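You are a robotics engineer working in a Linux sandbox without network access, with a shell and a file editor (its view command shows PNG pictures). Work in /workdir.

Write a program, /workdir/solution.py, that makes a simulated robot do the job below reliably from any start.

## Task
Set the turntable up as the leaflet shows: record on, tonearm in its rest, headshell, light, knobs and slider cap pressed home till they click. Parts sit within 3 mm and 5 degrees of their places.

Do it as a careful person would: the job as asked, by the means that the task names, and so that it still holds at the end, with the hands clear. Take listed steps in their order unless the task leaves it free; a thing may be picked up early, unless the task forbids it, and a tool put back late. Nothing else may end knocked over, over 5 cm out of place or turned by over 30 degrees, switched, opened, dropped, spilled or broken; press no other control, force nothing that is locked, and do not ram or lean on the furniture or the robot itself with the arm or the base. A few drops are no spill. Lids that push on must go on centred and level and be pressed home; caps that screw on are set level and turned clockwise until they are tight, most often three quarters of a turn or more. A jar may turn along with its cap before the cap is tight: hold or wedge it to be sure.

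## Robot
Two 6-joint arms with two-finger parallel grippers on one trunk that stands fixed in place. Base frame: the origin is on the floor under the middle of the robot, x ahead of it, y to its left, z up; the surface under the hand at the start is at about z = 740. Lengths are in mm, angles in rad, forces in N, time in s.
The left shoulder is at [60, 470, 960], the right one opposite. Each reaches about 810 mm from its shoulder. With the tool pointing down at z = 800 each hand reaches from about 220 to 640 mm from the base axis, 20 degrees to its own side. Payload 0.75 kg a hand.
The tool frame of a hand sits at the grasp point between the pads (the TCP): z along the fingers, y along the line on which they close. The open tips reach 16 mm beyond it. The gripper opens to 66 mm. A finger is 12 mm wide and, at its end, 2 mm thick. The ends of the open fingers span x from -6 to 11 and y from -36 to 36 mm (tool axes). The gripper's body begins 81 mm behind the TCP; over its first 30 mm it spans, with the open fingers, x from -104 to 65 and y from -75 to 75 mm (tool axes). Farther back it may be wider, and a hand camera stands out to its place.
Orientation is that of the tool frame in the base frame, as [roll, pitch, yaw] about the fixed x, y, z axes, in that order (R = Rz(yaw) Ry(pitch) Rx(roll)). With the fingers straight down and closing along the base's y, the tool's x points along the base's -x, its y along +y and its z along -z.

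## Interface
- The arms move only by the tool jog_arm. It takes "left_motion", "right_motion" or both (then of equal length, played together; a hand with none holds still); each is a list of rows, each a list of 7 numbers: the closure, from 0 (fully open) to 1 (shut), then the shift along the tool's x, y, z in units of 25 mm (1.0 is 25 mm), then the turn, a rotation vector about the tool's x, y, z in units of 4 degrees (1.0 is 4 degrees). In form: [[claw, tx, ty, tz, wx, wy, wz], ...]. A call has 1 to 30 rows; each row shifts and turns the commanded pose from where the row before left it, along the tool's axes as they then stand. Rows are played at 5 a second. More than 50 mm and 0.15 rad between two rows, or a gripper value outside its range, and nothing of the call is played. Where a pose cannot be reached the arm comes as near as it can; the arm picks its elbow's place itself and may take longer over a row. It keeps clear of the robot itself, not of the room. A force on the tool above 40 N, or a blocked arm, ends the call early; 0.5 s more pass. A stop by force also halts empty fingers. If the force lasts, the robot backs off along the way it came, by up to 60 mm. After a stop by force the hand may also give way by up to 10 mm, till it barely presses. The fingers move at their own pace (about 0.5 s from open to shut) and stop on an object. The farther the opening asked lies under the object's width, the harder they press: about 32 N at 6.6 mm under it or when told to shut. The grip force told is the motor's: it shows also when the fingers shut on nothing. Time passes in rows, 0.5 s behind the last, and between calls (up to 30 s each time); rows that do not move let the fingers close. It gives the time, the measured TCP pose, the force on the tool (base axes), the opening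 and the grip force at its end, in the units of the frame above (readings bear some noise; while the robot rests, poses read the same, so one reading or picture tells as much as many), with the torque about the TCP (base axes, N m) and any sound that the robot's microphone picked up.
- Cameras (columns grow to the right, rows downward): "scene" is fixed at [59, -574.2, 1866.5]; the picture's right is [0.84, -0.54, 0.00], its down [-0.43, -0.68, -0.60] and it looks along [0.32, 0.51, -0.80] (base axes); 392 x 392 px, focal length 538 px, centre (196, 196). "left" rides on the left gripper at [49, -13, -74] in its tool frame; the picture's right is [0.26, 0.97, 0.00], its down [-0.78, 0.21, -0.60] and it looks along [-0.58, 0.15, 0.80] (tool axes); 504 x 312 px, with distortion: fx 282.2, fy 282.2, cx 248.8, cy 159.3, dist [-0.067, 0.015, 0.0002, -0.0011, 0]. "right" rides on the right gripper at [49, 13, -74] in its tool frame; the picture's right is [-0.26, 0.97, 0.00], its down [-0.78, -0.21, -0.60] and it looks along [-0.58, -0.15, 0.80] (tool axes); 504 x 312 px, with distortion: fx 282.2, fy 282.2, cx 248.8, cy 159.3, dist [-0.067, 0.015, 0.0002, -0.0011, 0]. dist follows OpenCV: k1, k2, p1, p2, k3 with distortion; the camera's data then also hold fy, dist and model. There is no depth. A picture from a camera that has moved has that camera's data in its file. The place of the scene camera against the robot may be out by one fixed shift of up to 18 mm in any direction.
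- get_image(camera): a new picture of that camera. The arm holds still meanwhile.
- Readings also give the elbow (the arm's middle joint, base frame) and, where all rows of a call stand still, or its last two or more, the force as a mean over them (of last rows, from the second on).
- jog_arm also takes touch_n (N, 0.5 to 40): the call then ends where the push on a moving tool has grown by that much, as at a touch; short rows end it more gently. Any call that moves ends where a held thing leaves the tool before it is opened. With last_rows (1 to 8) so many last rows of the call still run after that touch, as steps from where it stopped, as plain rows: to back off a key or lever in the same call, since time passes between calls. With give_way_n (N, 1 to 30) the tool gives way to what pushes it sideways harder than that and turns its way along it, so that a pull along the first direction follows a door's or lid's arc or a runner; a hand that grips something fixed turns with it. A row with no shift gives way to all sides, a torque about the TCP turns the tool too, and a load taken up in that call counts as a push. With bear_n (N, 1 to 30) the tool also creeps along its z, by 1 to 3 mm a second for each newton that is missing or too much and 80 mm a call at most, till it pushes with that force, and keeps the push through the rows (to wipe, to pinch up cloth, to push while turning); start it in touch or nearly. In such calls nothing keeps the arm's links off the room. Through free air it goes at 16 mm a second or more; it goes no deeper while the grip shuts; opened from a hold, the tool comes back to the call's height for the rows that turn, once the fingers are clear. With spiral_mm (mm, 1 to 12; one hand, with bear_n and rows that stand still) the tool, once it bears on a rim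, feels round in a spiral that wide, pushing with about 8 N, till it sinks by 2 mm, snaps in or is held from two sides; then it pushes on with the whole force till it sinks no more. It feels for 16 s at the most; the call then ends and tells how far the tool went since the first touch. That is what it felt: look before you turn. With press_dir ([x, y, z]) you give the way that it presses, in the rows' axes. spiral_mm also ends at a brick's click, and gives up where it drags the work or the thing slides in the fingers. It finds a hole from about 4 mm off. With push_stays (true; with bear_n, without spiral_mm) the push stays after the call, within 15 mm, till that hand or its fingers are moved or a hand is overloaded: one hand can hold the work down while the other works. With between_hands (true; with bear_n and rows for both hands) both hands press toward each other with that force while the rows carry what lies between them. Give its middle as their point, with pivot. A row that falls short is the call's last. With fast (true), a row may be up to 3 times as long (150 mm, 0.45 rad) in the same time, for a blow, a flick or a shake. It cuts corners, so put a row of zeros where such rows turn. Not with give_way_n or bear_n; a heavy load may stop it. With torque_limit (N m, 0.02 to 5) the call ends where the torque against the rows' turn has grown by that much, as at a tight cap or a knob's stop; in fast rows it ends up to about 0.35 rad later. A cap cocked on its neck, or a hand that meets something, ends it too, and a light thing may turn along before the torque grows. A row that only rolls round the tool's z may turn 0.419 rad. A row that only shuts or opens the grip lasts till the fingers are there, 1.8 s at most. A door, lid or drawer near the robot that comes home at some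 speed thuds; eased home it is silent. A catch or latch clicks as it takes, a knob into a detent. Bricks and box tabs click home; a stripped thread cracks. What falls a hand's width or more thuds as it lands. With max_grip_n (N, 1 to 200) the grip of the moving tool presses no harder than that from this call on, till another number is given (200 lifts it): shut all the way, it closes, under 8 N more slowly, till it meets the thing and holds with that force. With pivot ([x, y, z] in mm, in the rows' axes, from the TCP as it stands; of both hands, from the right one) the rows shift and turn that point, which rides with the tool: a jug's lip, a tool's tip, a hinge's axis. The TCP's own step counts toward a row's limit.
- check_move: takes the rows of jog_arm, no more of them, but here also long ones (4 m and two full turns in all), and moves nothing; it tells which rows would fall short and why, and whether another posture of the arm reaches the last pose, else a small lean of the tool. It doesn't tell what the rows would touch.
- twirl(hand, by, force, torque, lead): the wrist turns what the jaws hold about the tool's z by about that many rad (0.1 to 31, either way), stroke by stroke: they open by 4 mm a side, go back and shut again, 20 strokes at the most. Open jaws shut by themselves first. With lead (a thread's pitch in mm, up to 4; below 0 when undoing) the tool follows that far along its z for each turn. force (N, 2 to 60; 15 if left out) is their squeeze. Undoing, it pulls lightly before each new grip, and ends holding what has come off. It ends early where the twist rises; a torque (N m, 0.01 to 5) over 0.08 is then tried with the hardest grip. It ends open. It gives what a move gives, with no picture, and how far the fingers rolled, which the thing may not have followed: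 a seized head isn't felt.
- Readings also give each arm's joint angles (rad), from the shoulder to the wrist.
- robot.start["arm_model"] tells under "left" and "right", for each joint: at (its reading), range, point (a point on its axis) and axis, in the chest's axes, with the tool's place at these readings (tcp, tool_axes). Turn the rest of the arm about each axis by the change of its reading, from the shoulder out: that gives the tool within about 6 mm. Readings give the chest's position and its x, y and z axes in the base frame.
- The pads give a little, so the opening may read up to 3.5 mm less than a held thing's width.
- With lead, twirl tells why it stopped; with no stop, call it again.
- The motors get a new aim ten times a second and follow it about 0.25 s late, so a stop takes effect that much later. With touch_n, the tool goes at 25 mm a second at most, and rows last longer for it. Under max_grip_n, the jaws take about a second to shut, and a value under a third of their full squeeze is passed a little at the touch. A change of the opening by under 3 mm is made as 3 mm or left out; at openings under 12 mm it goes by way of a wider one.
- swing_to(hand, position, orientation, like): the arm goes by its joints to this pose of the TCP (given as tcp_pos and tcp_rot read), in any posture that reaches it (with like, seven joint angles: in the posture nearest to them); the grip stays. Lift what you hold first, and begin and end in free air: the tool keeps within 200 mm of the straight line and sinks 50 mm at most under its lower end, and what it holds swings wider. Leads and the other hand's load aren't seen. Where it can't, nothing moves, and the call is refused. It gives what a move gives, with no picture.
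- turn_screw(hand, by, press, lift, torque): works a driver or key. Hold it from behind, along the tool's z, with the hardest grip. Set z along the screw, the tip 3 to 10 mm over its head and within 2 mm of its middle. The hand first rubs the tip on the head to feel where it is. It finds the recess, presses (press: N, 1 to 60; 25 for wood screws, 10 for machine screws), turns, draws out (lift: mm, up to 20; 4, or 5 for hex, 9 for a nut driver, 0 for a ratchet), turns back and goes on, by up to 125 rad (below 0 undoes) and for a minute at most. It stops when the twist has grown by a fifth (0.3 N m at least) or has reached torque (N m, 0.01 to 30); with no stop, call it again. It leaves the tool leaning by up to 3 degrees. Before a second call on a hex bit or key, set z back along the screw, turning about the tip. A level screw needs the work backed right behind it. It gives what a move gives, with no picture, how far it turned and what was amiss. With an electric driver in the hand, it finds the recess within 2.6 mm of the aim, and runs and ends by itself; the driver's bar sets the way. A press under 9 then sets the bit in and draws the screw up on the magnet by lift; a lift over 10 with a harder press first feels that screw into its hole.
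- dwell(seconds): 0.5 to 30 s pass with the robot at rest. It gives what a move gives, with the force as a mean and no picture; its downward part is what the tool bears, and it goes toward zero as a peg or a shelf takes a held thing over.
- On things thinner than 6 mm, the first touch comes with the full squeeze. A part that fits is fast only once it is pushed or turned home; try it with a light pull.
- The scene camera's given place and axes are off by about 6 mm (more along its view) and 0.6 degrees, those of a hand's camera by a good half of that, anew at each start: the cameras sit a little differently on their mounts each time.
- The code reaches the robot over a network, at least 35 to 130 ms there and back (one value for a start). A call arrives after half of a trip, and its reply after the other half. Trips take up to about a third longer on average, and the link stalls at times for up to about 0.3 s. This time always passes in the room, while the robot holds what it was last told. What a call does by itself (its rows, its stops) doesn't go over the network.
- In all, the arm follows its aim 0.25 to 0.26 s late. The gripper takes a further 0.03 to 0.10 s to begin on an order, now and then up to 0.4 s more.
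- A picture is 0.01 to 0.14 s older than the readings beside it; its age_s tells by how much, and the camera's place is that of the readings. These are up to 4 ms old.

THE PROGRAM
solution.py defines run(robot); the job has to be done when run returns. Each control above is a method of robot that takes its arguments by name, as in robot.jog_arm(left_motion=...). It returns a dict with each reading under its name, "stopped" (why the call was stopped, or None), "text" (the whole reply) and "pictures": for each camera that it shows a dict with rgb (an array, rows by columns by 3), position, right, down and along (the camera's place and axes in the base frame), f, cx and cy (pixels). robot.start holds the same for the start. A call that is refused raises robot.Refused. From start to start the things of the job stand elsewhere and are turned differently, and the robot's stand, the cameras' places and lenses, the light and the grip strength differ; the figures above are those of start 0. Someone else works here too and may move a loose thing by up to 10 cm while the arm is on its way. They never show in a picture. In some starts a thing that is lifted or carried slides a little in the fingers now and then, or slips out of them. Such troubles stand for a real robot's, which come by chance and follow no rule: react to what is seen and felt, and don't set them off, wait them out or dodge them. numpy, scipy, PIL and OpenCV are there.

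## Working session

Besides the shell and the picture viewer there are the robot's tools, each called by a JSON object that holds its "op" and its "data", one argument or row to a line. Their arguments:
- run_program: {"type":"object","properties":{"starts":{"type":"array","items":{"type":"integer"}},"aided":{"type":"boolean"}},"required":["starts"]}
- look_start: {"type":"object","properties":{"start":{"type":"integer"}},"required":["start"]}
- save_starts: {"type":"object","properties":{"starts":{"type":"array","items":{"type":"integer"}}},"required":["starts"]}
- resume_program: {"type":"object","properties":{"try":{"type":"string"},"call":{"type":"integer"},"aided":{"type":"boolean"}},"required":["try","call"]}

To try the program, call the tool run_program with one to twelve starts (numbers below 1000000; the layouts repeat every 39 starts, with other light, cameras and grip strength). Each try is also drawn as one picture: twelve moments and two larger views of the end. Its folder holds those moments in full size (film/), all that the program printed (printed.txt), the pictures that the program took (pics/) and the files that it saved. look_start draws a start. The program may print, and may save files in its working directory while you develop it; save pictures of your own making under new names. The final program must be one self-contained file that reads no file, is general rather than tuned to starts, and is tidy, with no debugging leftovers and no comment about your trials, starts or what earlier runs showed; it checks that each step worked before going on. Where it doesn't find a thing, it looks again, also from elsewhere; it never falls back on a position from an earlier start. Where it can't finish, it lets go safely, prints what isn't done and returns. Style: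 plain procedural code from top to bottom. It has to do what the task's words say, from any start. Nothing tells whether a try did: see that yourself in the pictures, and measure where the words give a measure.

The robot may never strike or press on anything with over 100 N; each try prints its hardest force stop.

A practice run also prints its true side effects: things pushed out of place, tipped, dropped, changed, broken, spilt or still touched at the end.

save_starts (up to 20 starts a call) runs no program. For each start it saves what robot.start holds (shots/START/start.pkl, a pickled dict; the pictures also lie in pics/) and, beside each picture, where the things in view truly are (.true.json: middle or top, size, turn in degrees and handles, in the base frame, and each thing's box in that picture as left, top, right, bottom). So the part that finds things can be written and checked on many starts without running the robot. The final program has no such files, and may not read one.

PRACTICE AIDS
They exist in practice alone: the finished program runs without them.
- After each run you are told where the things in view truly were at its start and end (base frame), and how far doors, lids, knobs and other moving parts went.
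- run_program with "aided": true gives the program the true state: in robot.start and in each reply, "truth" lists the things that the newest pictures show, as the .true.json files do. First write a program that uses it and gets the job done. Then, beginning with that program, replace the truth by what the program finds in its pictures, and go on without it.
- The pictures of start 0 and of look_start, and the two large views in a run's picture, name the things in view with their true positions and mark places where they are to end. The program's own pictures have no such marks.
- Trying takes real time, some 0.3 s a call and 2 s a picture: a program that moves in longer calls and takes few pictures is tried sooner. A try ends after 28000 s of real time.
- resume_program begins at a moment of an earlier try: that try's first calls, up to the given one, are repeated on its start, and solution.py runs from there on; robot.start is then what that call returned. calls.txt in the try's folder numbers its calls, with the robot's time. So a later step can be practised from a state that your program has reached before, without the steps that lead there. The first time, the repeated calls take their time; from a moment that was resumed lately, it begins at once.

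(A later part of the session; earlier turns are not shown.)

{"op": "run_program", "data": {
  "starts": [257,258,259,260,261,262,263,264,265,266,267,268],
  "aided": true
}}

```text
start 257: the program ran to its end; ended at 1027 s after 656 calls; force stops 0; side effects: none; picture: runs/049_start257/film.png
truly, at the start (base frame, mm): turntable base middle [430.0, 30.0, 780.0], turned -93.0 degrees; spindle hub middle [244.0, 210.0, 761.0], turned -158.0 degrees; platter middle [304.0, 381.0, 747.0], turned -179.0 degrees; slipmat middle [458.0, 354.0, 832.0], turned -103.0 degrees; single adapter middle [216.0, 125.0, 748.0], turned -149.0 degrees; vinyl record middle [515.0, 341.0, 835.0], turned -103.0 degrees; tonearm middle [457.0, -183.0, 753.0], turned -86.0 degrees; counterweight middle [445.0, -284.0, 770.0], turned -87.0 degrees; headshell middle [208.0, -69.0, 749.0], turned -81.0 degrees; target light middle [335.0, -209.0, 747.0], turned 45.0 degrees; red knob middle [231.0, -191.0, 749.0], turned 95.0 degrees; yellow knob middle [220.0, -125.0, 749.0], turned 7.0 degrees; blue knob middle [288.0, -296.0, 749.0], turned 59.0 degrees; slider cap middle [610.0, -288.0, 747.0], turned -111.0 degrees; parts block middle [470.0, -282.0, 750.0], turned -87.0 degrees; record rack middle [487.0, 347.0, 760.0], turned -103.0 degrees
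truly, at the end (base frame, mm): turntable base middle [430.0, 30.0, 780.0], turned -93.0 degrees; spindle hub middle [445.0, 94.0, 808.0], turned 65.0 degrees; platter middle [445.0, 93.0, 799.0], turned 19.0 degrees; slipmat middle [445.0, 94.0, 808.0], turned -146.0 degrees; single adapter middle [445.0, 94.0, 817.0], turned -11.0 degrees; vinyl record middle [444.0, 94.0, 810.0], turned -152.0 degrees; tonearm middle [452.0, -29.0, 810.0], turned -93.0 degrees; counterweight middle [504.0, -32.0, 816.0], turned 87.0 degrees; headshell middle [359.0, -24.0, 812.0], turned -93.0 degrees; target light middle [345.0, 31.0, 813.0], turned 108.0 degrees; red knob middle [495.0, -99.0, 797.0], turned -64.0 degrees; yellow knob middle [445.0, -97.0, 797.0], turned -135.0 degrees; blue knob middle [395.0, -94.0, 797.0], turned -94.0 degrees; slider cap middle [344.0, -92.0, 796.0], turned -94.0 degrees

start 258: the program ran to its end; ended at 1180 s after 705 calls; force stops 0; side effects: none; picture: runs/049_start258/film.png
truly, at the start (base frame, mm): turntable base middle [524.0, -41.0, 780.0], turned -90.0 degrees; spindle hub middle [352.0, 98.0, 761.0], turned -105.0 degrees; platter middle [398.0, 247.0, 747.0], turned 96.0 degrees; slipmat middle [623.0, 240.0, 832.0], turned -94.0 degrees; single adapter middle [325.0, -41.0, 748.0], turned 139.0 degrees; vinyl record middle [681.0, 236.0, 835.0], turned -94.0 degrees; tonearm middle [550.0, -245.0, 753.0], turned -80.0 degrees; counterweight middle [565.0, -321.0, 770.0], turned -91.0 degrees; headshell middle [365.0, -199.0, 749.0], turned -111.0 degrees; target light middle [319.0, -124.0, 747.0], turned 126.0 degrees; red knob middle [531.0, -407.0, 749.0], turned 101.0 degrees; yellow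 knob middle [438.0, -278.0, 749.0], turned -40.0 degrees; blue knob middle [369.0, -347.0, 749.0], turned 139.0 degrees; slider cap middle [672.0, -179.0, 747.0], turned -94.0 degrees; parts block middle [590.0, -321.0, 750.0], turned -91.0 degrees; record rack middle [652.0, 237.0, 760.0], turned -94.0 degrees
truly, at the end (base frame, mm): turntable base middle [502.0, -24.0, 780.0], turned -99.0 degrees; spindle hub middle [523.0, 37.0, 808.0], turned -170.0 degrees; platter middle [524.0, 37.0, 799.0], turned -17.0 degrees; single adapter middle [523.0, 37.0, 817.0], turned 153.0 degrees; vinyl record middle [523.0, 38.0, 810.0], turned -97.0 degrees; tonearm middle [518.0, -85.0, 810.0], turned -98.0 degrees; counterweight middle [570.0, -93.0, 816.0], turned -98.0 degrees; headshell middle [426.0, -72.0, 812.0], turned -98.0 degrees; target light middle [419.0, -15.0, 813.0], turned -163.0 degrees; red knob middle [554.0, -160.0, 797.0], turned 63.0 degrees; yellow knob middle [505.0, -152.0, 797.0], turned -49.0 degrees; blue knob middle [455.0, -145.0, 797.0], turned 11.0 degrees; slider cap middle [404.0, -137.0, 796.0], turned -98.0 degrees

start 259: the program ran to its end; ended at 1194 s after 742 calls; force stops 0; side effects: none; picture: runs/049_start259/film.png
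truly, at the start (base frame, mm): turntable base middle [448.0, 53.0, 780.0], turned 92.0 degrees; spindle hub middle [271.0, 281.0, 761.0], turned 173.0 degrees; platter middle [316.0, 422.0, 747.0], turned 101.0 degrees; slipmat middle [484.0, 407.0, 832.0], turned -117.0 degrees; single adapter middle [264.0, 110.0, 748.0], turned 130.0 degrees; vinyl record middle [536.0, 381.0, 835.0], turned -117.0 degrees; tonearm middle [447.0, -182.0, 753.0], turned -91.0 degrees; counterweight middle [472.0, -263.0, 770.0], turned -103.0 degrees; headshell middle [383.0, -140.0, 749.0], turned -93.0 degrees; target light middle [555.0, -183.0, 747.0], turned -104.0 degrees; red knob middle [334.0, -231.0, 749.0], turned 11.0 degrees; yellow knob middle [279.0, -1.0, 749.0], turned 61.0 degrees; blue knob middle [296.0, -101.0, 749.0], turned -167.0 degrees; slider cap middle [277.0, -294.0, 747.0], turned -61.0 degrees; parts block middle [497.0, -267.0, 750.0], turned -103.0 degrees; leaflet middle [752.0, 25.0, 873.0], turned -91.0 degrees
truly, at the end (base frame, mm): turntable base middle [472.0, 50.0, 780.0], turned 83.0 degrees; platter middle [453.0, -12.0, 799.0], turned -123.0 degrees; single adapter middle [453.0, -12.0, 817.0], turned -37.0 degrees; vinyl record middle [453.0, -11.0, 810.0], turned -141.0 degrees; tonearm middle [454.0, 110.0, 810.0], turned 83.0 degrees; counterweight middle [401.0, 117.0, 816.0], turned -97.0 degrees; headshell middle [547.0, 99.0, 812.0], turned 83.0 degrees; target light middle [556.0, 44.0, 813.0], turned -111.0 degrees; red knob middle [415.0, 183.0, 797.0], turned -152.0 degrees; yellow knob middle [465.0, 178.0, 797.0], turned 164.0 degrees; blue knob middle [515.0, 172.0, 797.0], turned -137.0 degrees; slider cap middle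 [566.0, 166.0, 796.0], turned 83.0 degrees

start 260: the program ran to its end; ended at 1159 s after 723 calls; force stops 0; side effects: none; picture: runs/049_start260/film.png
truly, at the start (base frame, mm): turntable base middle [583.0, 12.0, 780.0], turned -87.0 degrees; spindle hub middle [370.0, -203.0, 761.0], turned 130.0 degrees; platter middle [437.0, 410.0, 747.0], turned -157.0 degrees; slipmat middle [608.0, 324.0, 832.0], turned -94.0 degrees; single adapter middle [360.0, -23.0, 748.0], turned -63.0 degrees; vinyl record middle [666.0, 320.0, 835.0], turned -94.0 degrees; tonearm middle [597.0, -190.0, 753.0], turned -85.0 degrees; counterweight middle [629.0, -267.0, 770.0], turned -99.0 degrees; headshell middle [408.0, -93.0, 749.0], turned -108.0 degrees; target light middle [442.0, -211.0, 747.0], turned 112.0 degrees; red knob middle [507.0, -335.0, 749.0], turned -111.0 degrees; yellow knob middle [413.0, -49.0, 749.0], turned 92.0 degrees; blue knob middle [442.0, -332.0, 749.0], turned 28.0 degrees; slider cap middle [595.0, -355.0, 747.0], turned -92.0 degrees
truly, at the end (base frame, mm): turntable base middle [563.0, -10.0, 780.0], turned -94.0 degrees; spindle hub middle [579.0, 54.0, 808.0], turned -141.0 degrees; single adapter middle [579.0, 54.0, 817.0], turned -17.0 degrees; vinyl record middle [579.0, 54.0, 810.0], turned 14.0 degrees; tonearm middle [585.0, -69.0, 810.0], turned -93.0 degrees; counterweight middle [638.0, -72.0, 816.0], turned -93.0 degrees; headshell middle [492.0, -63.0, 812.0], turned -94.0 degrees; target light middle [479.0, -9.0, 812.0], turned -167.0 degrees; red knob middle [628.0, -140.0, 797.0], turned -35.0 degrees; yellow knob middle [578.0, -137.0, 797.0], turned 79.0 degrees; blue knob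 middle [528.0, -134.0, 797.0], turned 174.0 degrees; slider cap middle [476.0, -131.0, 796.0], turned -96.0 degrees

start 261: the program ran to its end; ended at 971 s after 632 calls; force stops 0; side effects: none; picture: runs/049_start261/film.png
truly, at the start (base frame, mm): turntable base middle [405.0, -25.0, 780.0], turned -88.0 degrees; spindle hub middle [245.0, 94.0, 761.0], turned 88.0 degrees; platter middle [314.0, 288.0, 747.0], turned 84.0 degrees; slipmat middle [449.0, 256.0, 832.0], turned -85.0 degrees; single adapter middle [229.0, -46.0, 748.0], turned 59.0 degrees; vinyl record middle [507.0, 260.0, 835.0], turned -85.0 degrees; tonearm middle [430.0, -248.0, 753.0], turned -93.0 degrees; counterweight middle [445.0, -337.0, 770.0], turned -105.0 degrees; headshell middle [232.0, -221.0, 749.0], turned -72.0 degrees; target light middle [562.0, -57.0, 747.0], turned -153.0 degrees; red knob middle [316.0, -385.0, 749.0], turned 139.0 degrees; yellow knob middle [215.0, -147.0, 749.0], turned -6.0 degrees; blue knob middle [376.0, -340.0, 749.0], turned 156.0 degrees; slider cap middle [569.0, -286.0, 747.0], turned -164.0 degrees; parts block middle [469.0, -343.0, 750.0], turned -105.0 degrees; record rack middle [478.0, 258.0, 760.0], turned -85.0 degrees
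truly, at the end (base frame, mm): turntable base middle [405.0, -25.0, 780.0], turned -88.0 degrees; platter middle [415.0, 39.0, 799.0], turned -167.0 degrees; single adapter middle [414.0, 39.0, 817.0], turned -29.0 degrees; vinyl record middle [414.0, 40.0, 810.0], turned -149.0 degrees; tonearm middle [432.0, -82.0, 810.0], turned -88.0 degrees; counterweight middle [485.0, -81.0, 816.0], turned 92.0 degrees; headshell middle [339.0, -85.0, 812.0], turned -88.0 degrees; target light middle [321.0, -32.0, 813.0], turned -93.0 degrees; red knob middle [481.0, -149.0, 797.0], turned 21.0 degrees; yellow knob middle [431.0, -151.0, 797.0], turned -145.0 degrees; blue knob middle [381.0, -152.0, 797.0], turned -42.0 degrees; slider cap middle [329.0, -154.0, 796.0], turned -88.0 degrees

start 262: the program ran to its end; ended at 862 s after 562 calls; force stops 0; side effects: none; picture: runs/049_start262/film.png
truly, at the start (base frame, mm): turntable base middle [429.0, 24.0, 780.0], turned -84.0 degrees; spindle hub middle [238.0, 132.0, 761.0], turned -66.0 degrees; platter middle [277.0, 416.0, 747.0], turned 107.0 degrees; slipmat middle [422.0, 331.0, 832.0], turned -98.0 degrees; single adapter middle [219.0, -34.0, 748.0], turned -91.0 degrees; vinyl record middle [480.0, 323.0, 835.0], turned -98.0 degrees; tonearm middle [455.0, -187.0, 753.0], turned -88.0 degrees; counterweight middle [437.0, -318.0, 770.0], turned -69.0 degrees; headshell middle [305.0, -190.0, 749.0], turned -85.0 degrees; target light middle [386.0, -231.0, 747.0], turned -8.0 degrees; red knob middle [239.0, -167.0, 749.0], turned -141.0 degrees; yellow knob middle [317.0, -324.0, 749.0], turned 1.0 degrees; blue knob middle [287.0, -277.0, 749.0], turned 116.0 degrees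; record rack middle [452.0, 327.0, 760.0], turned -98.0 degrees; leaflet middle [683.0, 105.0, 873.0], turned -93.0 degrees; parts block middle [460.0, -308.0, 750.0], turned -69.0 degrees
truly, at the end (base frame, mm): turntable base middle [429.0, 24.0, 780.0], turned -84.0 degrees; platter middle [434.0, 89.0, 799.0], turned -104.0 degrees; single adapter middle [434.0, 89.0, 817.0], turned -106.0 degrees; vinyl record middle [434.0, 89.0, 810.0], turned -150.0 degrees; tonearm middle [459.0, -31.0, 810.0], turned -85.0 degrees; counterweight middle [512.0, -27.0, 816.0], turned 95.0 degrees; headshell middle [366.0, -39.0, 812.0], turned -85.0 degrees; target light middle [345.0, 12.0, 812.0], turned -90.0 degrees; red knob middle [513.0, -94.0, 797.0], turned 75.0 degrees; yellow knob middle [463.0, -99.0, 797.0], turned -93.0 degrees; blue knob middle [413.0, -104.0, 797.0], turned 2.0 degrees; slider cap middle [361.0, -109.0, 796.0], turned -85.0 degrees

start 263: the program ran to its end; ended at 1076 s after 675 calls; force stops 0; side effects: none; picture: runs/049_start263/film.png
truly, at the start (base frame, mm): turntable base middle [519.0, -30.0, 780.0], turned -84.0 degrees; spindle hub middle [373.0, 211.0, 761.0], turned 178.0 degrees; platter middle [380.0, 358.0, 747.0], turned 75.0 degrees; slipmat middle [571.0, 288.0, 832.0], turned -90.0 degrees; single adapter middle [309.0, 17.0, 748.0], turned -111.0 degrees; vinyl record middle [629.0, 288.0, 835.0], turned -90.0 degrees; tonearm middle [532.0, -264.0, 753.0], turned -92.0 degrees; counterweight middle [551.0, -365.0, 770.0], turned -88.0 degrees; headshell middle [348.0, -154.0, 749.0], turned -93.0 degrees; target light middle [299.0, -291.0, 747.0], turned 81.0 degrees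; red knob middle [481.0, -320.0, 749.0], turned 151.0 degrees; yellow knob middle [337.0, -87.0, 749.0], turned -173.0 degrees; blue knob middle [344.0, -285.0, 749.0], turned -57.0 degrees; slider cap middle [679.0, -190.0, 747.0], turned -92.0 degrees; parts block middle [576.0, -364.0, 750.0], turned -88.0 degrees; record rack middle [601.0, 288.0, 760.0], turned -90.0 degrees
truly, at the end (base frame, mm): turntable base middle [517.0, -31.0, 780.0], turned -84.0 degrees; spindle hub middle [522.0, 34.0, 808.0], turned 85.0 degrees; platter middle [522.0, 35.0, 799.0], turned -114.0 degrees; single adapter middle [522.0, 35.0, 817.0], turned -130.0 degrees; vinyl record middle [522.0, 35.0, 810.0], turned -104.0 degrees; tonearm middle [548.0, -86.0, 810.0], turned -84.0 degrees; counterweight middle [600.0, -80.0, 816.0], turned -84.0 degrees; headshell middle [456.0, -96.0, 812.0], turned -84.0 degrees; target light middle [434.0, -43.0, 812.0], turned -147.0 degrees; red knob middle [602.0, -149.0, 797.0], turned -122.0 degrees; yellow knob middle [552.0, -154.0, 797.0], turned 171.0 degrees; blue knob middle [502.0, -159.0, 797.0], turned 83.0 degrees; slider cap middle [451.0, -164.0, 796.0], turned -86.0 degrees

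start 264: the program ran to its end; ended at 1129 s after 680 calls; force stops 1, the hardest at 40 N; side effects: none; picture: runs/049_start264/film.png
truly, at the start (base frame, mm): turntable base middle [609.0, -44.0, 780.0], turned -87.0 degrees; spindle hub middle [369.0, -131.0, 761.0], turned 7.0 degrees; platter middle [448.0, 265.0, 747.0], turned 118.0 degrees; slipmat middle [612.0, 287.0, 832.0], turned -96.0 degrees; single adapter middle [428.0, 91.0, 748.0], turned -7.0 degrees; vinyl record middle [670.0, 281.0, 835.0], turned -96.0 degrees; tonearm middle [600.0, -247.0, 753.0], turned -89.0 degrees; counterweight middle [548.0, -379.0, 770.0], turned -51.0 degrees; headshell middle [438.0, -210.0, 749.0], turned -117.0 degrees; target light middle [462.0, -281.0, 747.0], turned 62.0 degrees; red knob middle [748.0, -281.0, 749.0], turned -36.0 degrees; yellow knob middle [366.0, -342.0, 749.0], turned -159.0 degrees; blue knob middle [355.0, 56.0, 749.0], turned 140.0 degrees; slider cap middle [361.0, -269.0, 747.0], turned -139.0 degrees
truly, at the end (base frame, mm): turntable base middle [581.0, -63.0, 780.0], turned -80.0 degrees; spindle hub middle [582.0, 2.0, 808.0], turned 52.0 degrees; platter middle [582.0, 2.0, 799.0], turned 119.0 degrees; single adapter middle [582.0, 3.0, 817.0], turned 51.0 degrees; vinyl record middle [583.0, 3.0, 810.0], turned 21.0 degrees; tonearm middle [616.0, -116.0, 810.0], turned -80.0 degrees; counterweight middle [666.0, -106.0, 816.0], turned -80.0 degrees; headshell middle [524.0, -132.0, 811.0], turned -80.0 degrees; target light middle [499.0, -81.0, 813.0], turned -153.0 degrees; red knob middle [674.0, -174.0, 797.0], turned -48.0 degrees; yellow knob middle [624.0, -183.0, 797.0],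 turned 22.0 degrees; blue knob middle [575.0, -192.0, 797.0], turned 99.0 degrees; slider cap middle [524.0, -201.0, 796.0], turned -79.0 degrees

start 265: the program ran to its end; ended at 908 s after 586 calls; force stops 0; side effects: none; picture: runs/049_start265/film.png
truly, at the start (base frame, mm): turntable base middle [493.0, 10.0, 780.0], turned -96.0 degrees; spindle hub middle [315.0, 117.0, 761.0], turned -106.0 degrees; platter middle [341.0, 371.0, 747.0], turned -3.0 degrees; slipmat middle [535.0, 290.0, 832.0], turned -85.0 degrees; single adapter middle [280.0, -230.0, 748.0], turned -170.0 degrees; vinyl record middle [593.0, 295.0, 835.0], turned -85.0 degrees; tonearm middle [495.0, -190.0, 753.0], turned -90.0 degrees; counterweight middle [568.0, -266.0, 770.0], turned -78.0 degrees; headshell middle [289.0, -130.0, 749.0], turned -92.0 degrees; target light middle [311.0, -364.0, 747.0], turned -16.0 degrees; red knob middle [434.0, -319.0, 749.0], turned -1.0 degrees; yellow knob middle [317.0, 192.0, 749.0], turned 22.0 degrees; blue knob middle [305.0, 45.0, 749.0], turned -101.0 degrees; slider cap middle [389.0, -270.0, 747.0], turned -130.0 degrees; record rack middle [564.0, 293.0, 760.0], turned -85.0 degrees; parts block middle [592.0, -260.0, 750.0], turned -78.0 degrees
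truly, at the end (base frame, mm): turntable base middle [493.0, 10.0, 780.0], turned -96.0 degrees; spindle hub middle [511.0, 73.0, 808.0], turned -175.0 degrees; platter middle [511.0, 73.0, 799.0], turned 111.0 degrees; single adapter middle [511.0, 73.0, 817.0], turned 74.0 degrees; vinyl record middle [510.0, 73.0, 810.0], turned 29.0 degrees; tonearm middle [512.0, -50.0, 810.0], turned -96.0 degrees; counterweight middle [565.0, -55.0, 816.0], turned -96.0 degrees; headshell middle [419.0, -41.0, 812.0], turned -96.0 degrees; target light middle [409.0, 14.0, 813.0], turned -92.0 degrees; red knob middle [552.0, -122.0, 797.0], turned -104.0 degrees; blue knob middle [453.0, -113.0, 797.0], turned -117.0 degrees; slider cap middle [401.0, -107.0, 796.0], turned -96.0 degrees

start 266: the program ran to its end; ended at 963 s after 587 calls; force stops 0; side effects: none; picture: runs/049_start266/film.png
truly, at the start (base frame, mm): turntable base middle [451.0, 11.0, 780.0], turned -89.0 degrees; spindle hub middle [280.0, 145.0, 761.0], turned 117.0 degrees; platter middle [364.0, 354.0, 747.0], turned 171.0 degrees; slipmat middle [512.0, 309.0, 832.0], turned -107.0 degrees; single adapter middle [294.0, 42.0, 748.0], turned 124.0 degrees; vinyl record middle [568.0, 291.0, 835.0], turned -107.0 degrees; tonearm middle [481.0, -197.0, 753.0], turned -96.0 degrees; counterweight middle [470.0, -270.0, 770.0], turned -92.0 degrees; headshell middle [281.0, -161.0, 749.0], turned -93.0 degrees; target light middle [351.0, -261.0, 747.0], turned -167.0 degrees; red knob middle [237.0, 49.0, 749.0], turned 172.0 degrees; yellow knob middle [280.0, -292.0, 749.0], turned 28.0 degrees; blue knob middle [268.0, -103.0, 749.0], turned 41.0 degrees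; slider cap middle [326.0, -200.0, 747.0], turned 76.0 degrees; parts block middle [495.0, -270.0, 750.0], turned -92.0 degrees; record rack middle [541.0, 300.0, 760.0], turned -107.0 degrees
truly, at the end (base frame, mm): turntable base middle [451.0, 10.0, 780.0], turned -89.0 degrees; spindle hub middle [462.0, 74.0, 808.0], turned 10.0 degrees; platter middle [462.0, 74.0, 799.0], turned -49.0 degrees; slipmat middle [462.0, 75.0, 808.0], turned -139.0 degrees; single adapter middle [462.0, 75.0, 817.0], turned 64.0 degrees; vinyl record middle [461.0, 75.0, 810.0], turned 46.0 degrees; tonearm middle [477.0, -47.0, 810.0], turned -89.0 degrees; counterweight middle [529.0, -46.0, 816.0], turned 91.0 degrees; headshell middle [384.0, -49.0, 811.0], turned -89.0 degrees; target light middle [367.0, 5.0, 813.0], turned -105.0 degrees; red knob middle [525.0, -114.0, 797.0], turned 102.0 degrees; yellow knob middle [475.0, -115.0, 797.0], turned -101.0 degrees; blue knob middle [425.0, -116.0, 797.0], turned 161.0 degrees; slider cap middle [373.0, -117.0, 796.0], turned -90.0 degrees

start 267: the program ran to its end; ended at 1155 s after 685 calls; force stops 0; side effects: none; picture: runs/049_start267/film.png
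truly, at the start (base frame, mm): turntable base middle [582.0, -45.0, 780.0], turned -92.0 degrees; spindle hub middle [463.0, 171.0, 761.0], turned 110.0 degrees; platter middle [460.0, 337.0, 747.0], turned 89.0 degrees; slipmat middle [590.0, 280.0, 832.0], turned -99.0 degrees; single adapter middle [406.0, -23.0, 748.0], turned 51.0 degrees; vinyl record middle [647.0, 271.0, 835.0], turned -99.0 degrees; tonearm middle [601.0, -251.0, 753.0], turned -91.0 degrees; counterweight middle [598.0, -331.0, 770.0], turned -80.0 degrees; headshell middle [456.0, -293.0, 749.0], turned -105.0 degrees; target light middle [506.0, -360.0, 747.0], turned -91.0 degrees; red knob middle [365.0, -343.0, 749.0], turned -169.0 degrees; yellow knob middle [437.0, -85.0, 749.0], turned 160.0 degrees; blue knob middle [362.0, 142.0, 749.0], turned -4.0 degrees; slider cap middle [616.0, -406.0, 747.0], turned 107.0 degrees; parts block middle [623.0, -325.0, 750.0], turned -80.0 degrees
truly, at the end (base frame, mm): turntable base middle [583.0, -45.0, 780.0], turned -92.0 degrees; spindle hub middle [597.0, 19.0, 808.0], turned 167.0 degrees; platter middle [597.0, 19.0, 799.0], turned 10.0 degrees; single adapter middle [597.0, 19.0, 817.0], turned 99.0 degrees; vinyl record middle [597.0, 19.0, 810.0], turned 28.0 degrees; tonearm middle [606.0, -104.0, 810.0], turned -92.0 degrees; counterweight middle [658.0, -106.0, 816.0], turned -92.0 degrees; headshell middle [513.0, -101.0, 811.0], turned -92.0 degrees; target light middle [499.0, -47.0, 813.0], turned -153.0 degrees; red knob middle [651.0, -174.0, 797.0], turned 89.0 degrees; yellow knob middle [601.0, -172.0, 797.0], turned 178.0 degrees; blue knob middle [551.0, -170.0, 797.0], turned 4.0 degrees; slider cap middle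 [499.0, -169.0, 796.0], turned -94.0 degrees

start 268: the program ran to its end; ended at 897 s after 553 calls; force stops 0; side effects: none; picture: runs/049_start268/film.png
truly, at the start (base frame, mm): turntable base middle [409.0, 17.0, 780.0], turned -96.0 degrees; spindle hub middle [217.0, 132.0, 761.0], turned -94.0 degrees; platter middle [287.0, 290.0, 747.0], turned -83.0 degrees; slipmat middle [503.0, 296.0, 832.0], turned -94.0 degrees; single adapter middle [203.0, -48.0, 748.0], turned -88.0 degrees; vinyl record middle [561.0, 292.0, 835.0], turned -94.0 degrees; tonearm middle [429.0, -189.0, 753.0], turned -94.0 degrees; counterweight middle [371.0, -258.0, 770.0], turned -91.0 degrees; headshell middle [271.0, -198.0, 749.0], turned -97.0 degrees; target light middle [378.0, -329.0, 747.0], turned 121.0 degrees; red knob middle [209.0, -119.0, 749.0], turned 122.0 degrees; yellow knob middle [252.0, -257.0, 749.0], turned 51.0 degrees; blue knob middle [238.0, 51.0, 749.0], turned 85.0 degrees; slider cap middle [565.0, -265.0, 747.0], turned -84.0 degrees; parts block middle [396.0, -257.0, 750.0], turned -91.0 degrees; record rack middle [533.0, 294.0, 760.0], turned -94.0 degrees
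truly, at the end (base frame, mm): turntable base middle [409.0, 16.0, 780.0], turned -96.0 degrees; spindle hub middle [427.0, 79.0, 808.0], turned 39.0 degrees; single adapter middle [427.0, 79.0, 817.0], turned 44.0 degrees; vinyl record middle [427.0, 80.0, 810.0], turned 23.0 degrees; tonearm middle [428.0, -44.0, 810.0], turned -96.0 degrees; counterweight middle [480.0, -49.0, 816.0], turned 84.0 degrees; headshell middle [336.0, -34.0, 812.0], turned -96.0 degrees; target light middle [325.0, 20.0, 813.0], turned -110.0 degrees; red knob middle [469.0, -116.0, 797.0], turned -3.0 degrees; yellow knob middle [419.0, -111.0, 797.0], turned -76.0 degrees; blue knob middle [369.0, -106.0, 797.0], turned 160.0 degrees; slider cap middle [317.0, -101.0, 796.0], turned -96.0 degrees
```

```bash
cd /workdir; ls; cat sm.sh; cat fin.sh; cat build.py; wc -l src/*.py
```

```text
aided.py
an1.py
an10.py
an11.py
an12.py
an13.py
an14.py
an15.py
an16.py
an17.py
an2.py
an20.py
an21.py
an3.py
an4.py
an5.py
an6.py
an7.py
an8.py
an9.py
arm0.py
ba.py
basem.py
bm.py
bm0.txt
bm1.txt
build.py
cal8.pkl
cal9.pkl
cal9_13.pkl
cal9_19.pkl
cal9_23.pkl
cl.py
d2.py
d3.py
d4.py
dbg.py
dev.py
drop.py
e1.py
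e2.py
e3.py
e4.py
e5.py
e6.py
e7.py
ed.py
explib.py
f1.py
f2.py
f3.py
fin.sh
fing.py
fm.py
fw.py
g1.py
g2.py
g3.py
g4.py
g8.pkl
g8_3.pkl
g8_4.pkl
g8_5.pkl
g8_6.pkl
head.py
kin.py
lg.sh
m0.py
m1.py
m2.py
m3.py
m4.py
m5.py
m6.py
mk.sh
o1.txt
o2.txt
p0.py
p0s.py
p1.py
p2.py
p3.py
p4.py
pics
poses8.pkl
q1.py
q2.py
q3.py
q4.py
q5.py
q6.py
q7.py
rec.py
resume.txt
runs
s1.py
s10.py
s11.py
s9.py
sheet.py
shots
show.py
sm.sh
solution.py
src
src_bak39
src_bak41
src_bak42
src_bak44
src_bak45
start0
summ.py
sv.py
sv2.py
t1.py
t2.py
t3.py
t4.py
tmp_a.py
tmp_b.py
truthmap.py
v
xl.py
#!/bin/bash
for d in runs/$(printf %03d $1)_start${2:-*}; do echo "== $d"; grep -E "${3:-SETBACK|MOVED|Stopped|Not done|set up|REFUSED|RSS}" $d/log.txt | sed 's/SETBACK why Setback//' | cut -c1-${W:-130} | awk '{k=$0; sub(/^ *[0-9]+ +[0-9]+ /,"",k); gsub(/[0-9]+/,"",k); if(k==p){n++}else{if(n)print "   (x" n+1 ")"; n=0; print}; p=k} END{if(n)print "   (x" n+1 ")"}'; tail -3 $d/printed.txt; done
#!/bin/bash
# worst true offsets at the end
for d in runs/$(printf %03d $1)_start*; do echo -n "$d: "; sed -n '/^END/,$p' $d/log.txt | python -c "
import sys,re
o=[]
for l in sys.stdin:
    m=re.match(r'\s*TRUE (.*?) \[(.*)\] tilt (\S+) yaw (\S+)',l)
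    if m:
        v=[float(x) for x in m[2].split()];d=sum(x*x for x in v)**.5;y=float(m[4])
        if d>1.8 or m[1] in('cap','tonearm','headshell') and abs((y+90)%180-90)>2.5: o.append('%s %s yaw %s'%(m[1],v,m[4]))
print(o)"; done
import ast,glob,sys
src=''.join(open(f).read() for f in sorted(glob.glob('src/*.py')))
lines=src.split('\n');drop=set()
for node in ast.walk(ast.parse(src)):
    if isinstance(node,ast.Expr) and isinstance(node.value,ast.Call) and getattr(node.value.func,'id','')=='trace':
        drop|=set(range(node.lineno-1,node.end_lineno))
out='\n'.join(l for i,l in enumerate(lines) if i not in drop).rstrip()+'\n'
ast.parse(out);assert 'trace' not in out.replace('np.trace','')
open(sys.argv[1],'w').write(out)
for i,l in enumerate(out.split('\n')):
    if len(l)>120: print(i+1,len(l),l)
print(out.count('\n'),'lines')
   102 src/00_head.py
    87 src/10_geom.py
   126 src/20_shapes.py
    75 src/25_base.py
   123 src/27_parts.py
   164 src/30_fit.py
   129 src/40_kin.py
   172 src/50_move.py
   179 src/55_travel.py
   140 src/60_sight.py
   151 src/65_find.py
    89 src/67_survey.py
   237 src/70_plan.py
   444 src/80_handle.py
   194 src/90_job.py
  2412 total
```

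```bash
cd /workdir; ./sm.sh 49 '*' "SETBACK|MOVED|Stopped|Not done|set up|CRASH|look again|towed|force on" | cut -c1-220 | head -120
```

```text
== runs/049_start257
The turntable is set up.
== runs/049_start258
 236  401 towed thing rack wanted [-26.2 10.0 0.0] way [-25.6 10.1 1.7] turn 19.6
 549  911 towed thing base wanted [-28.2 28.1 -0.0] way [-22.5 16.4 0.0] turn -8.7
     MOVED 565 slider cap [ 4. -2.  1.] turn 36 tilt 91
The turntable is set up.
== runs/049_start259
 180  287 towed thing base wanted [39.9 -0.2 0.0] way [24.6 -3.0 0.0] turn -8.7
 508  836 SETBACK why Missing('red knob')
The turntable is set up.
== runs/049_start260
 284  452 towed thing rack wanted [-27.1 7.0 0.0] way [-24.8 4.8 0.6] turn 20.0
 396  645 towed thing base wanted [-28.6 -28.6 -0.0] way [-19.5 -22.2 0.0] turn -6.4
 468  773 ("the part doesn't go in")
The turntable is set up.
== runs/049_start261
 223  331 ('the fingers met something on the way to the adapter')
The turntable is set up.
== runs/049_start262
The turntable is set up.
== runs/049_start263
  84  130 ('a swing went astray')
     MOVED 245 record rack [4. 0. 0.] turn 1 tilt 0
   (x2)
The turntable is set up.
== runs/049_start264
 246  402 towed thing rack wanted [-26.7 8.6 0.0] way [-24.0 7.1 3.5] turn 19.6
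 349  581 towed thing base wanted [-27.5 -28.1 0.0] way [-26.9 -18.8 0.0] turn 6.6
     call 569 jog_arm stopped in row 1 (right hand): the force on the tool passed its limit at 40 N (the readings are from after t
 570  929 ("the fingers didn't shut on the cap as they should")
The turntable is set up.
== runs/049_start265
     MOVED 161 vinyl record [-1.  7.  0.] turn -1 tilt 91
The turntable is set up.
== runs/049_start266
     MOVED 125 platter [ 3. -2.  0.] turn -1 tilt 0
     MOVED 166 vinyl record [0. 7. 0.] turn -1 tilt 91
     MOVED 370 tonearm [ 0.  0. -4.] turn -1 tilt 90
The turntable is set up.
== runs/049_start267
 164  264 ("the part doesn't go in")
     MOVED 211 vinyl record [-2.  7.  0.] turn 0 tilt 91
 292  509 towed thing rack wanted [-26.4 9.4 -0.0] way [-27.0 7.2 -0.0] turn 19.6
The turntable is set up.
== runs/049_start268
The turntable is set up.
```

```bash
cd /workdir; grep -n -B25 -A25 "call 569" runs/049_start264/log.txt | cut -c1-250; ./fin.sh 49
```

```text
309- 523  862 settled miss [-0.1 -0.4 0.4 -0.2 -0.2 -0.3]
310- 524  863 shut width 19.5 wanted 21 miss [-0.9 0.5 0.4 0.1 -0.0 -0.2]
311- 526  865 blue knob v89 support 0.94 count 108 surprise 2.4
312- 526  865 hold change [0.2 -1.0 -0.0 0.1 0.6 -0.3]
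313- 530  869 base v90 support 0.92 count 224 surprise 0.7
314- 532  872 blue knob v91 support 0.90 count 108 surprise 1.2
315- 532  872 hold change [0.1 0.0 -0.1 0.0 -0.1 0.1]
316- 532  872 base v91 support 0.97 count 201 surprise 0.7
317- 536  878 close miss [0.2 0.6 1.1 -0.3 0.1 -0.0]
318- 538  881 in left 3.3 miss [-0.8 -0.1 -3.3 -0.2 0.1 0.2]
319-     call 546 jog_arm heard: snap snap
320- 546  894 press n 22.5 left -0.6 miss [-0.8 -0.1 0.6 -0.0 0.2 0.0] force [13.9 6.5 18.6]
321- 550  900 base v92 support 0.97 count 224 surprise 0.8
322- 550  900 blue knob v92 support 0.90 count 130 surprise 0.6
323- 550  900 result off [-0.0 0.0 0.3] tilt 0.6
324-     TRUE blue knob [-0.   -0.31 -0.4 ] tilt 0 yaw 179
325-SNAP 550 cap
326- 554  906 cap v93 support 0.98 count 66 surprise 0.6
327- 554  906 cap v93 support 0.68 count 85 surprise 0.6
328- 557  911 cap v94 support 0.93 count 85 surprise 1.0
329- 557  911 cap v94 support 0.75 count 71 surprise 1.0
330- 557  911 ends votes [83.6 48.5]
331- 557  911 PLAN cap 3.8 R45/45(cam above)
332- 561  916 cap v95 support 0.89 count 94 surprise 1.4
333- 568  926 settled miss [-0.6 1.2 -0.1 -0.0 0.1 0.6]
334:     call 569 jog_arm stopped in row 1 (right hand): the force on the tool passed its limit at 40 N (the readings are from after the stop); the commanded pose is now the me 
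335- 569  927 shut width 27.3 wanted 22.0 miss [-0.8 -1.1 -0.4 -0.4 -0.0 0.5]
336- 570  929 SETBACK why Setback("the fingers didn't shut on the cap as they should")
337- 572  934 PLAN cap 4.7 R37/52(cam below)
338- 576  942 cap v96 support 1.00 count 90 surprise 0.9
339- 580  948 settled miss [-0.2 -0.8 0.1 0.0 0.1 0.2]
340- 581  950 shut width 21.4 wanted 22.0 miss [0.1 -2.3 -0.1 0.0 0.2 -0.5]
341- 583  952 cap v97 support 0.98 count 46 surprise 3.3
342- 583  952 hold change [-0.2 -1.7 0.4 0.5 3.3 -0.6]
343- 583  952 swing refused q [0.6 0.3 2.5 2.8 0.4 0.1] to [0.2 0.8 1.4 0.9 1.2 -2.1] why it found no way there; nothing moved
344- 589  979 base v98 support 0.92 count 302 surprise 0.6
345- 595  988 base v99 support 0.91 count 289 surprise 1.8
346- 596  988 cap v100 support 0.93 count 45 surprise 0.5
347- 596  988 hold change [0.1 0.0 -0.1 0.2 -1.0 0.0]
348- 596  988 base v100 support 0.94 count 293 surprise 0.3
349- 596  988 cap v99 support 0.98 count 44 surprise 0.6
350- 596  988 aside change [-0.0 0.0 -1.1 0.3 0.6 0.0]
351- 599  994 close miss [0.5 0.2 1.1 -0.1 0.1 0.2]
352- 600  995 stuck goal 3.9 left 6.7 miss [-0.7 -0.2 -0.0 -0.1 0.0 -0.0]
353- 601 1002 in left 1.4 miss [0.2 0.5 -1.4 0.5 -0.2 0.2]
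354-     call 607 jog_arm heard: snap snap
355- 607 1012 press n 17.5 left 0.1 miss [-0.2 0.7 -0.1 0.2 0.2 0.0] force [-1.3 0.2 11.7]
356- 611 1018 base v101 support 0.95 count 257 surprise 0.5
357- 611 1018 cap v101 support 0.84 count 88 surprise 1.3
358- 611 1018 result off [-0.3 -0.0 0.4] tilt 1.9
359-     TRUE cap [ 0.01 -0.1  -0.5 ] tilt 0 yaw 1
runs/049_start257: []
runs/049_start258: []
runs/049_start259: []
runs/049_start260: ['tonearm [-0.68, 1.56, -0.85] yaw 1', 'counterweight [-1.38, 1.14, -0.3] yaw 1', 'red knob [-0.85, 1.91, -0.4] yaw 59', 'yellow knob [-0.36, 1.82, -0.4] yaw 173', 'cap [0.77, 1.65, -0.5] yaw -2']
runs/049_start261: []
runs/049_start262: ['headshell [-1.93, -1.09, -0.83] yaw -1', 'cap [-0.84, -1.53, -0.5] yaw -1']
runs/049_start263: []
runs/049_start264: ['counterweight [-0.89, -1.76, -0.3] yaw 0', 'headshell [0.05, 0.03, -1.83] yaw 0']
runs/049_start265: ['record [-0.43, -1.68, 0.5] yaw 125']
runs/049_start266: ['headshell [-0.18, 0.13, -1.83] yaw 0']
runs/049_start267: ['headshell [0.41, 0.15, -1.83] yaw 0']
runs/049_start268: ['red knob [-0.99, 1.47, -0.4] yaw 93']
```

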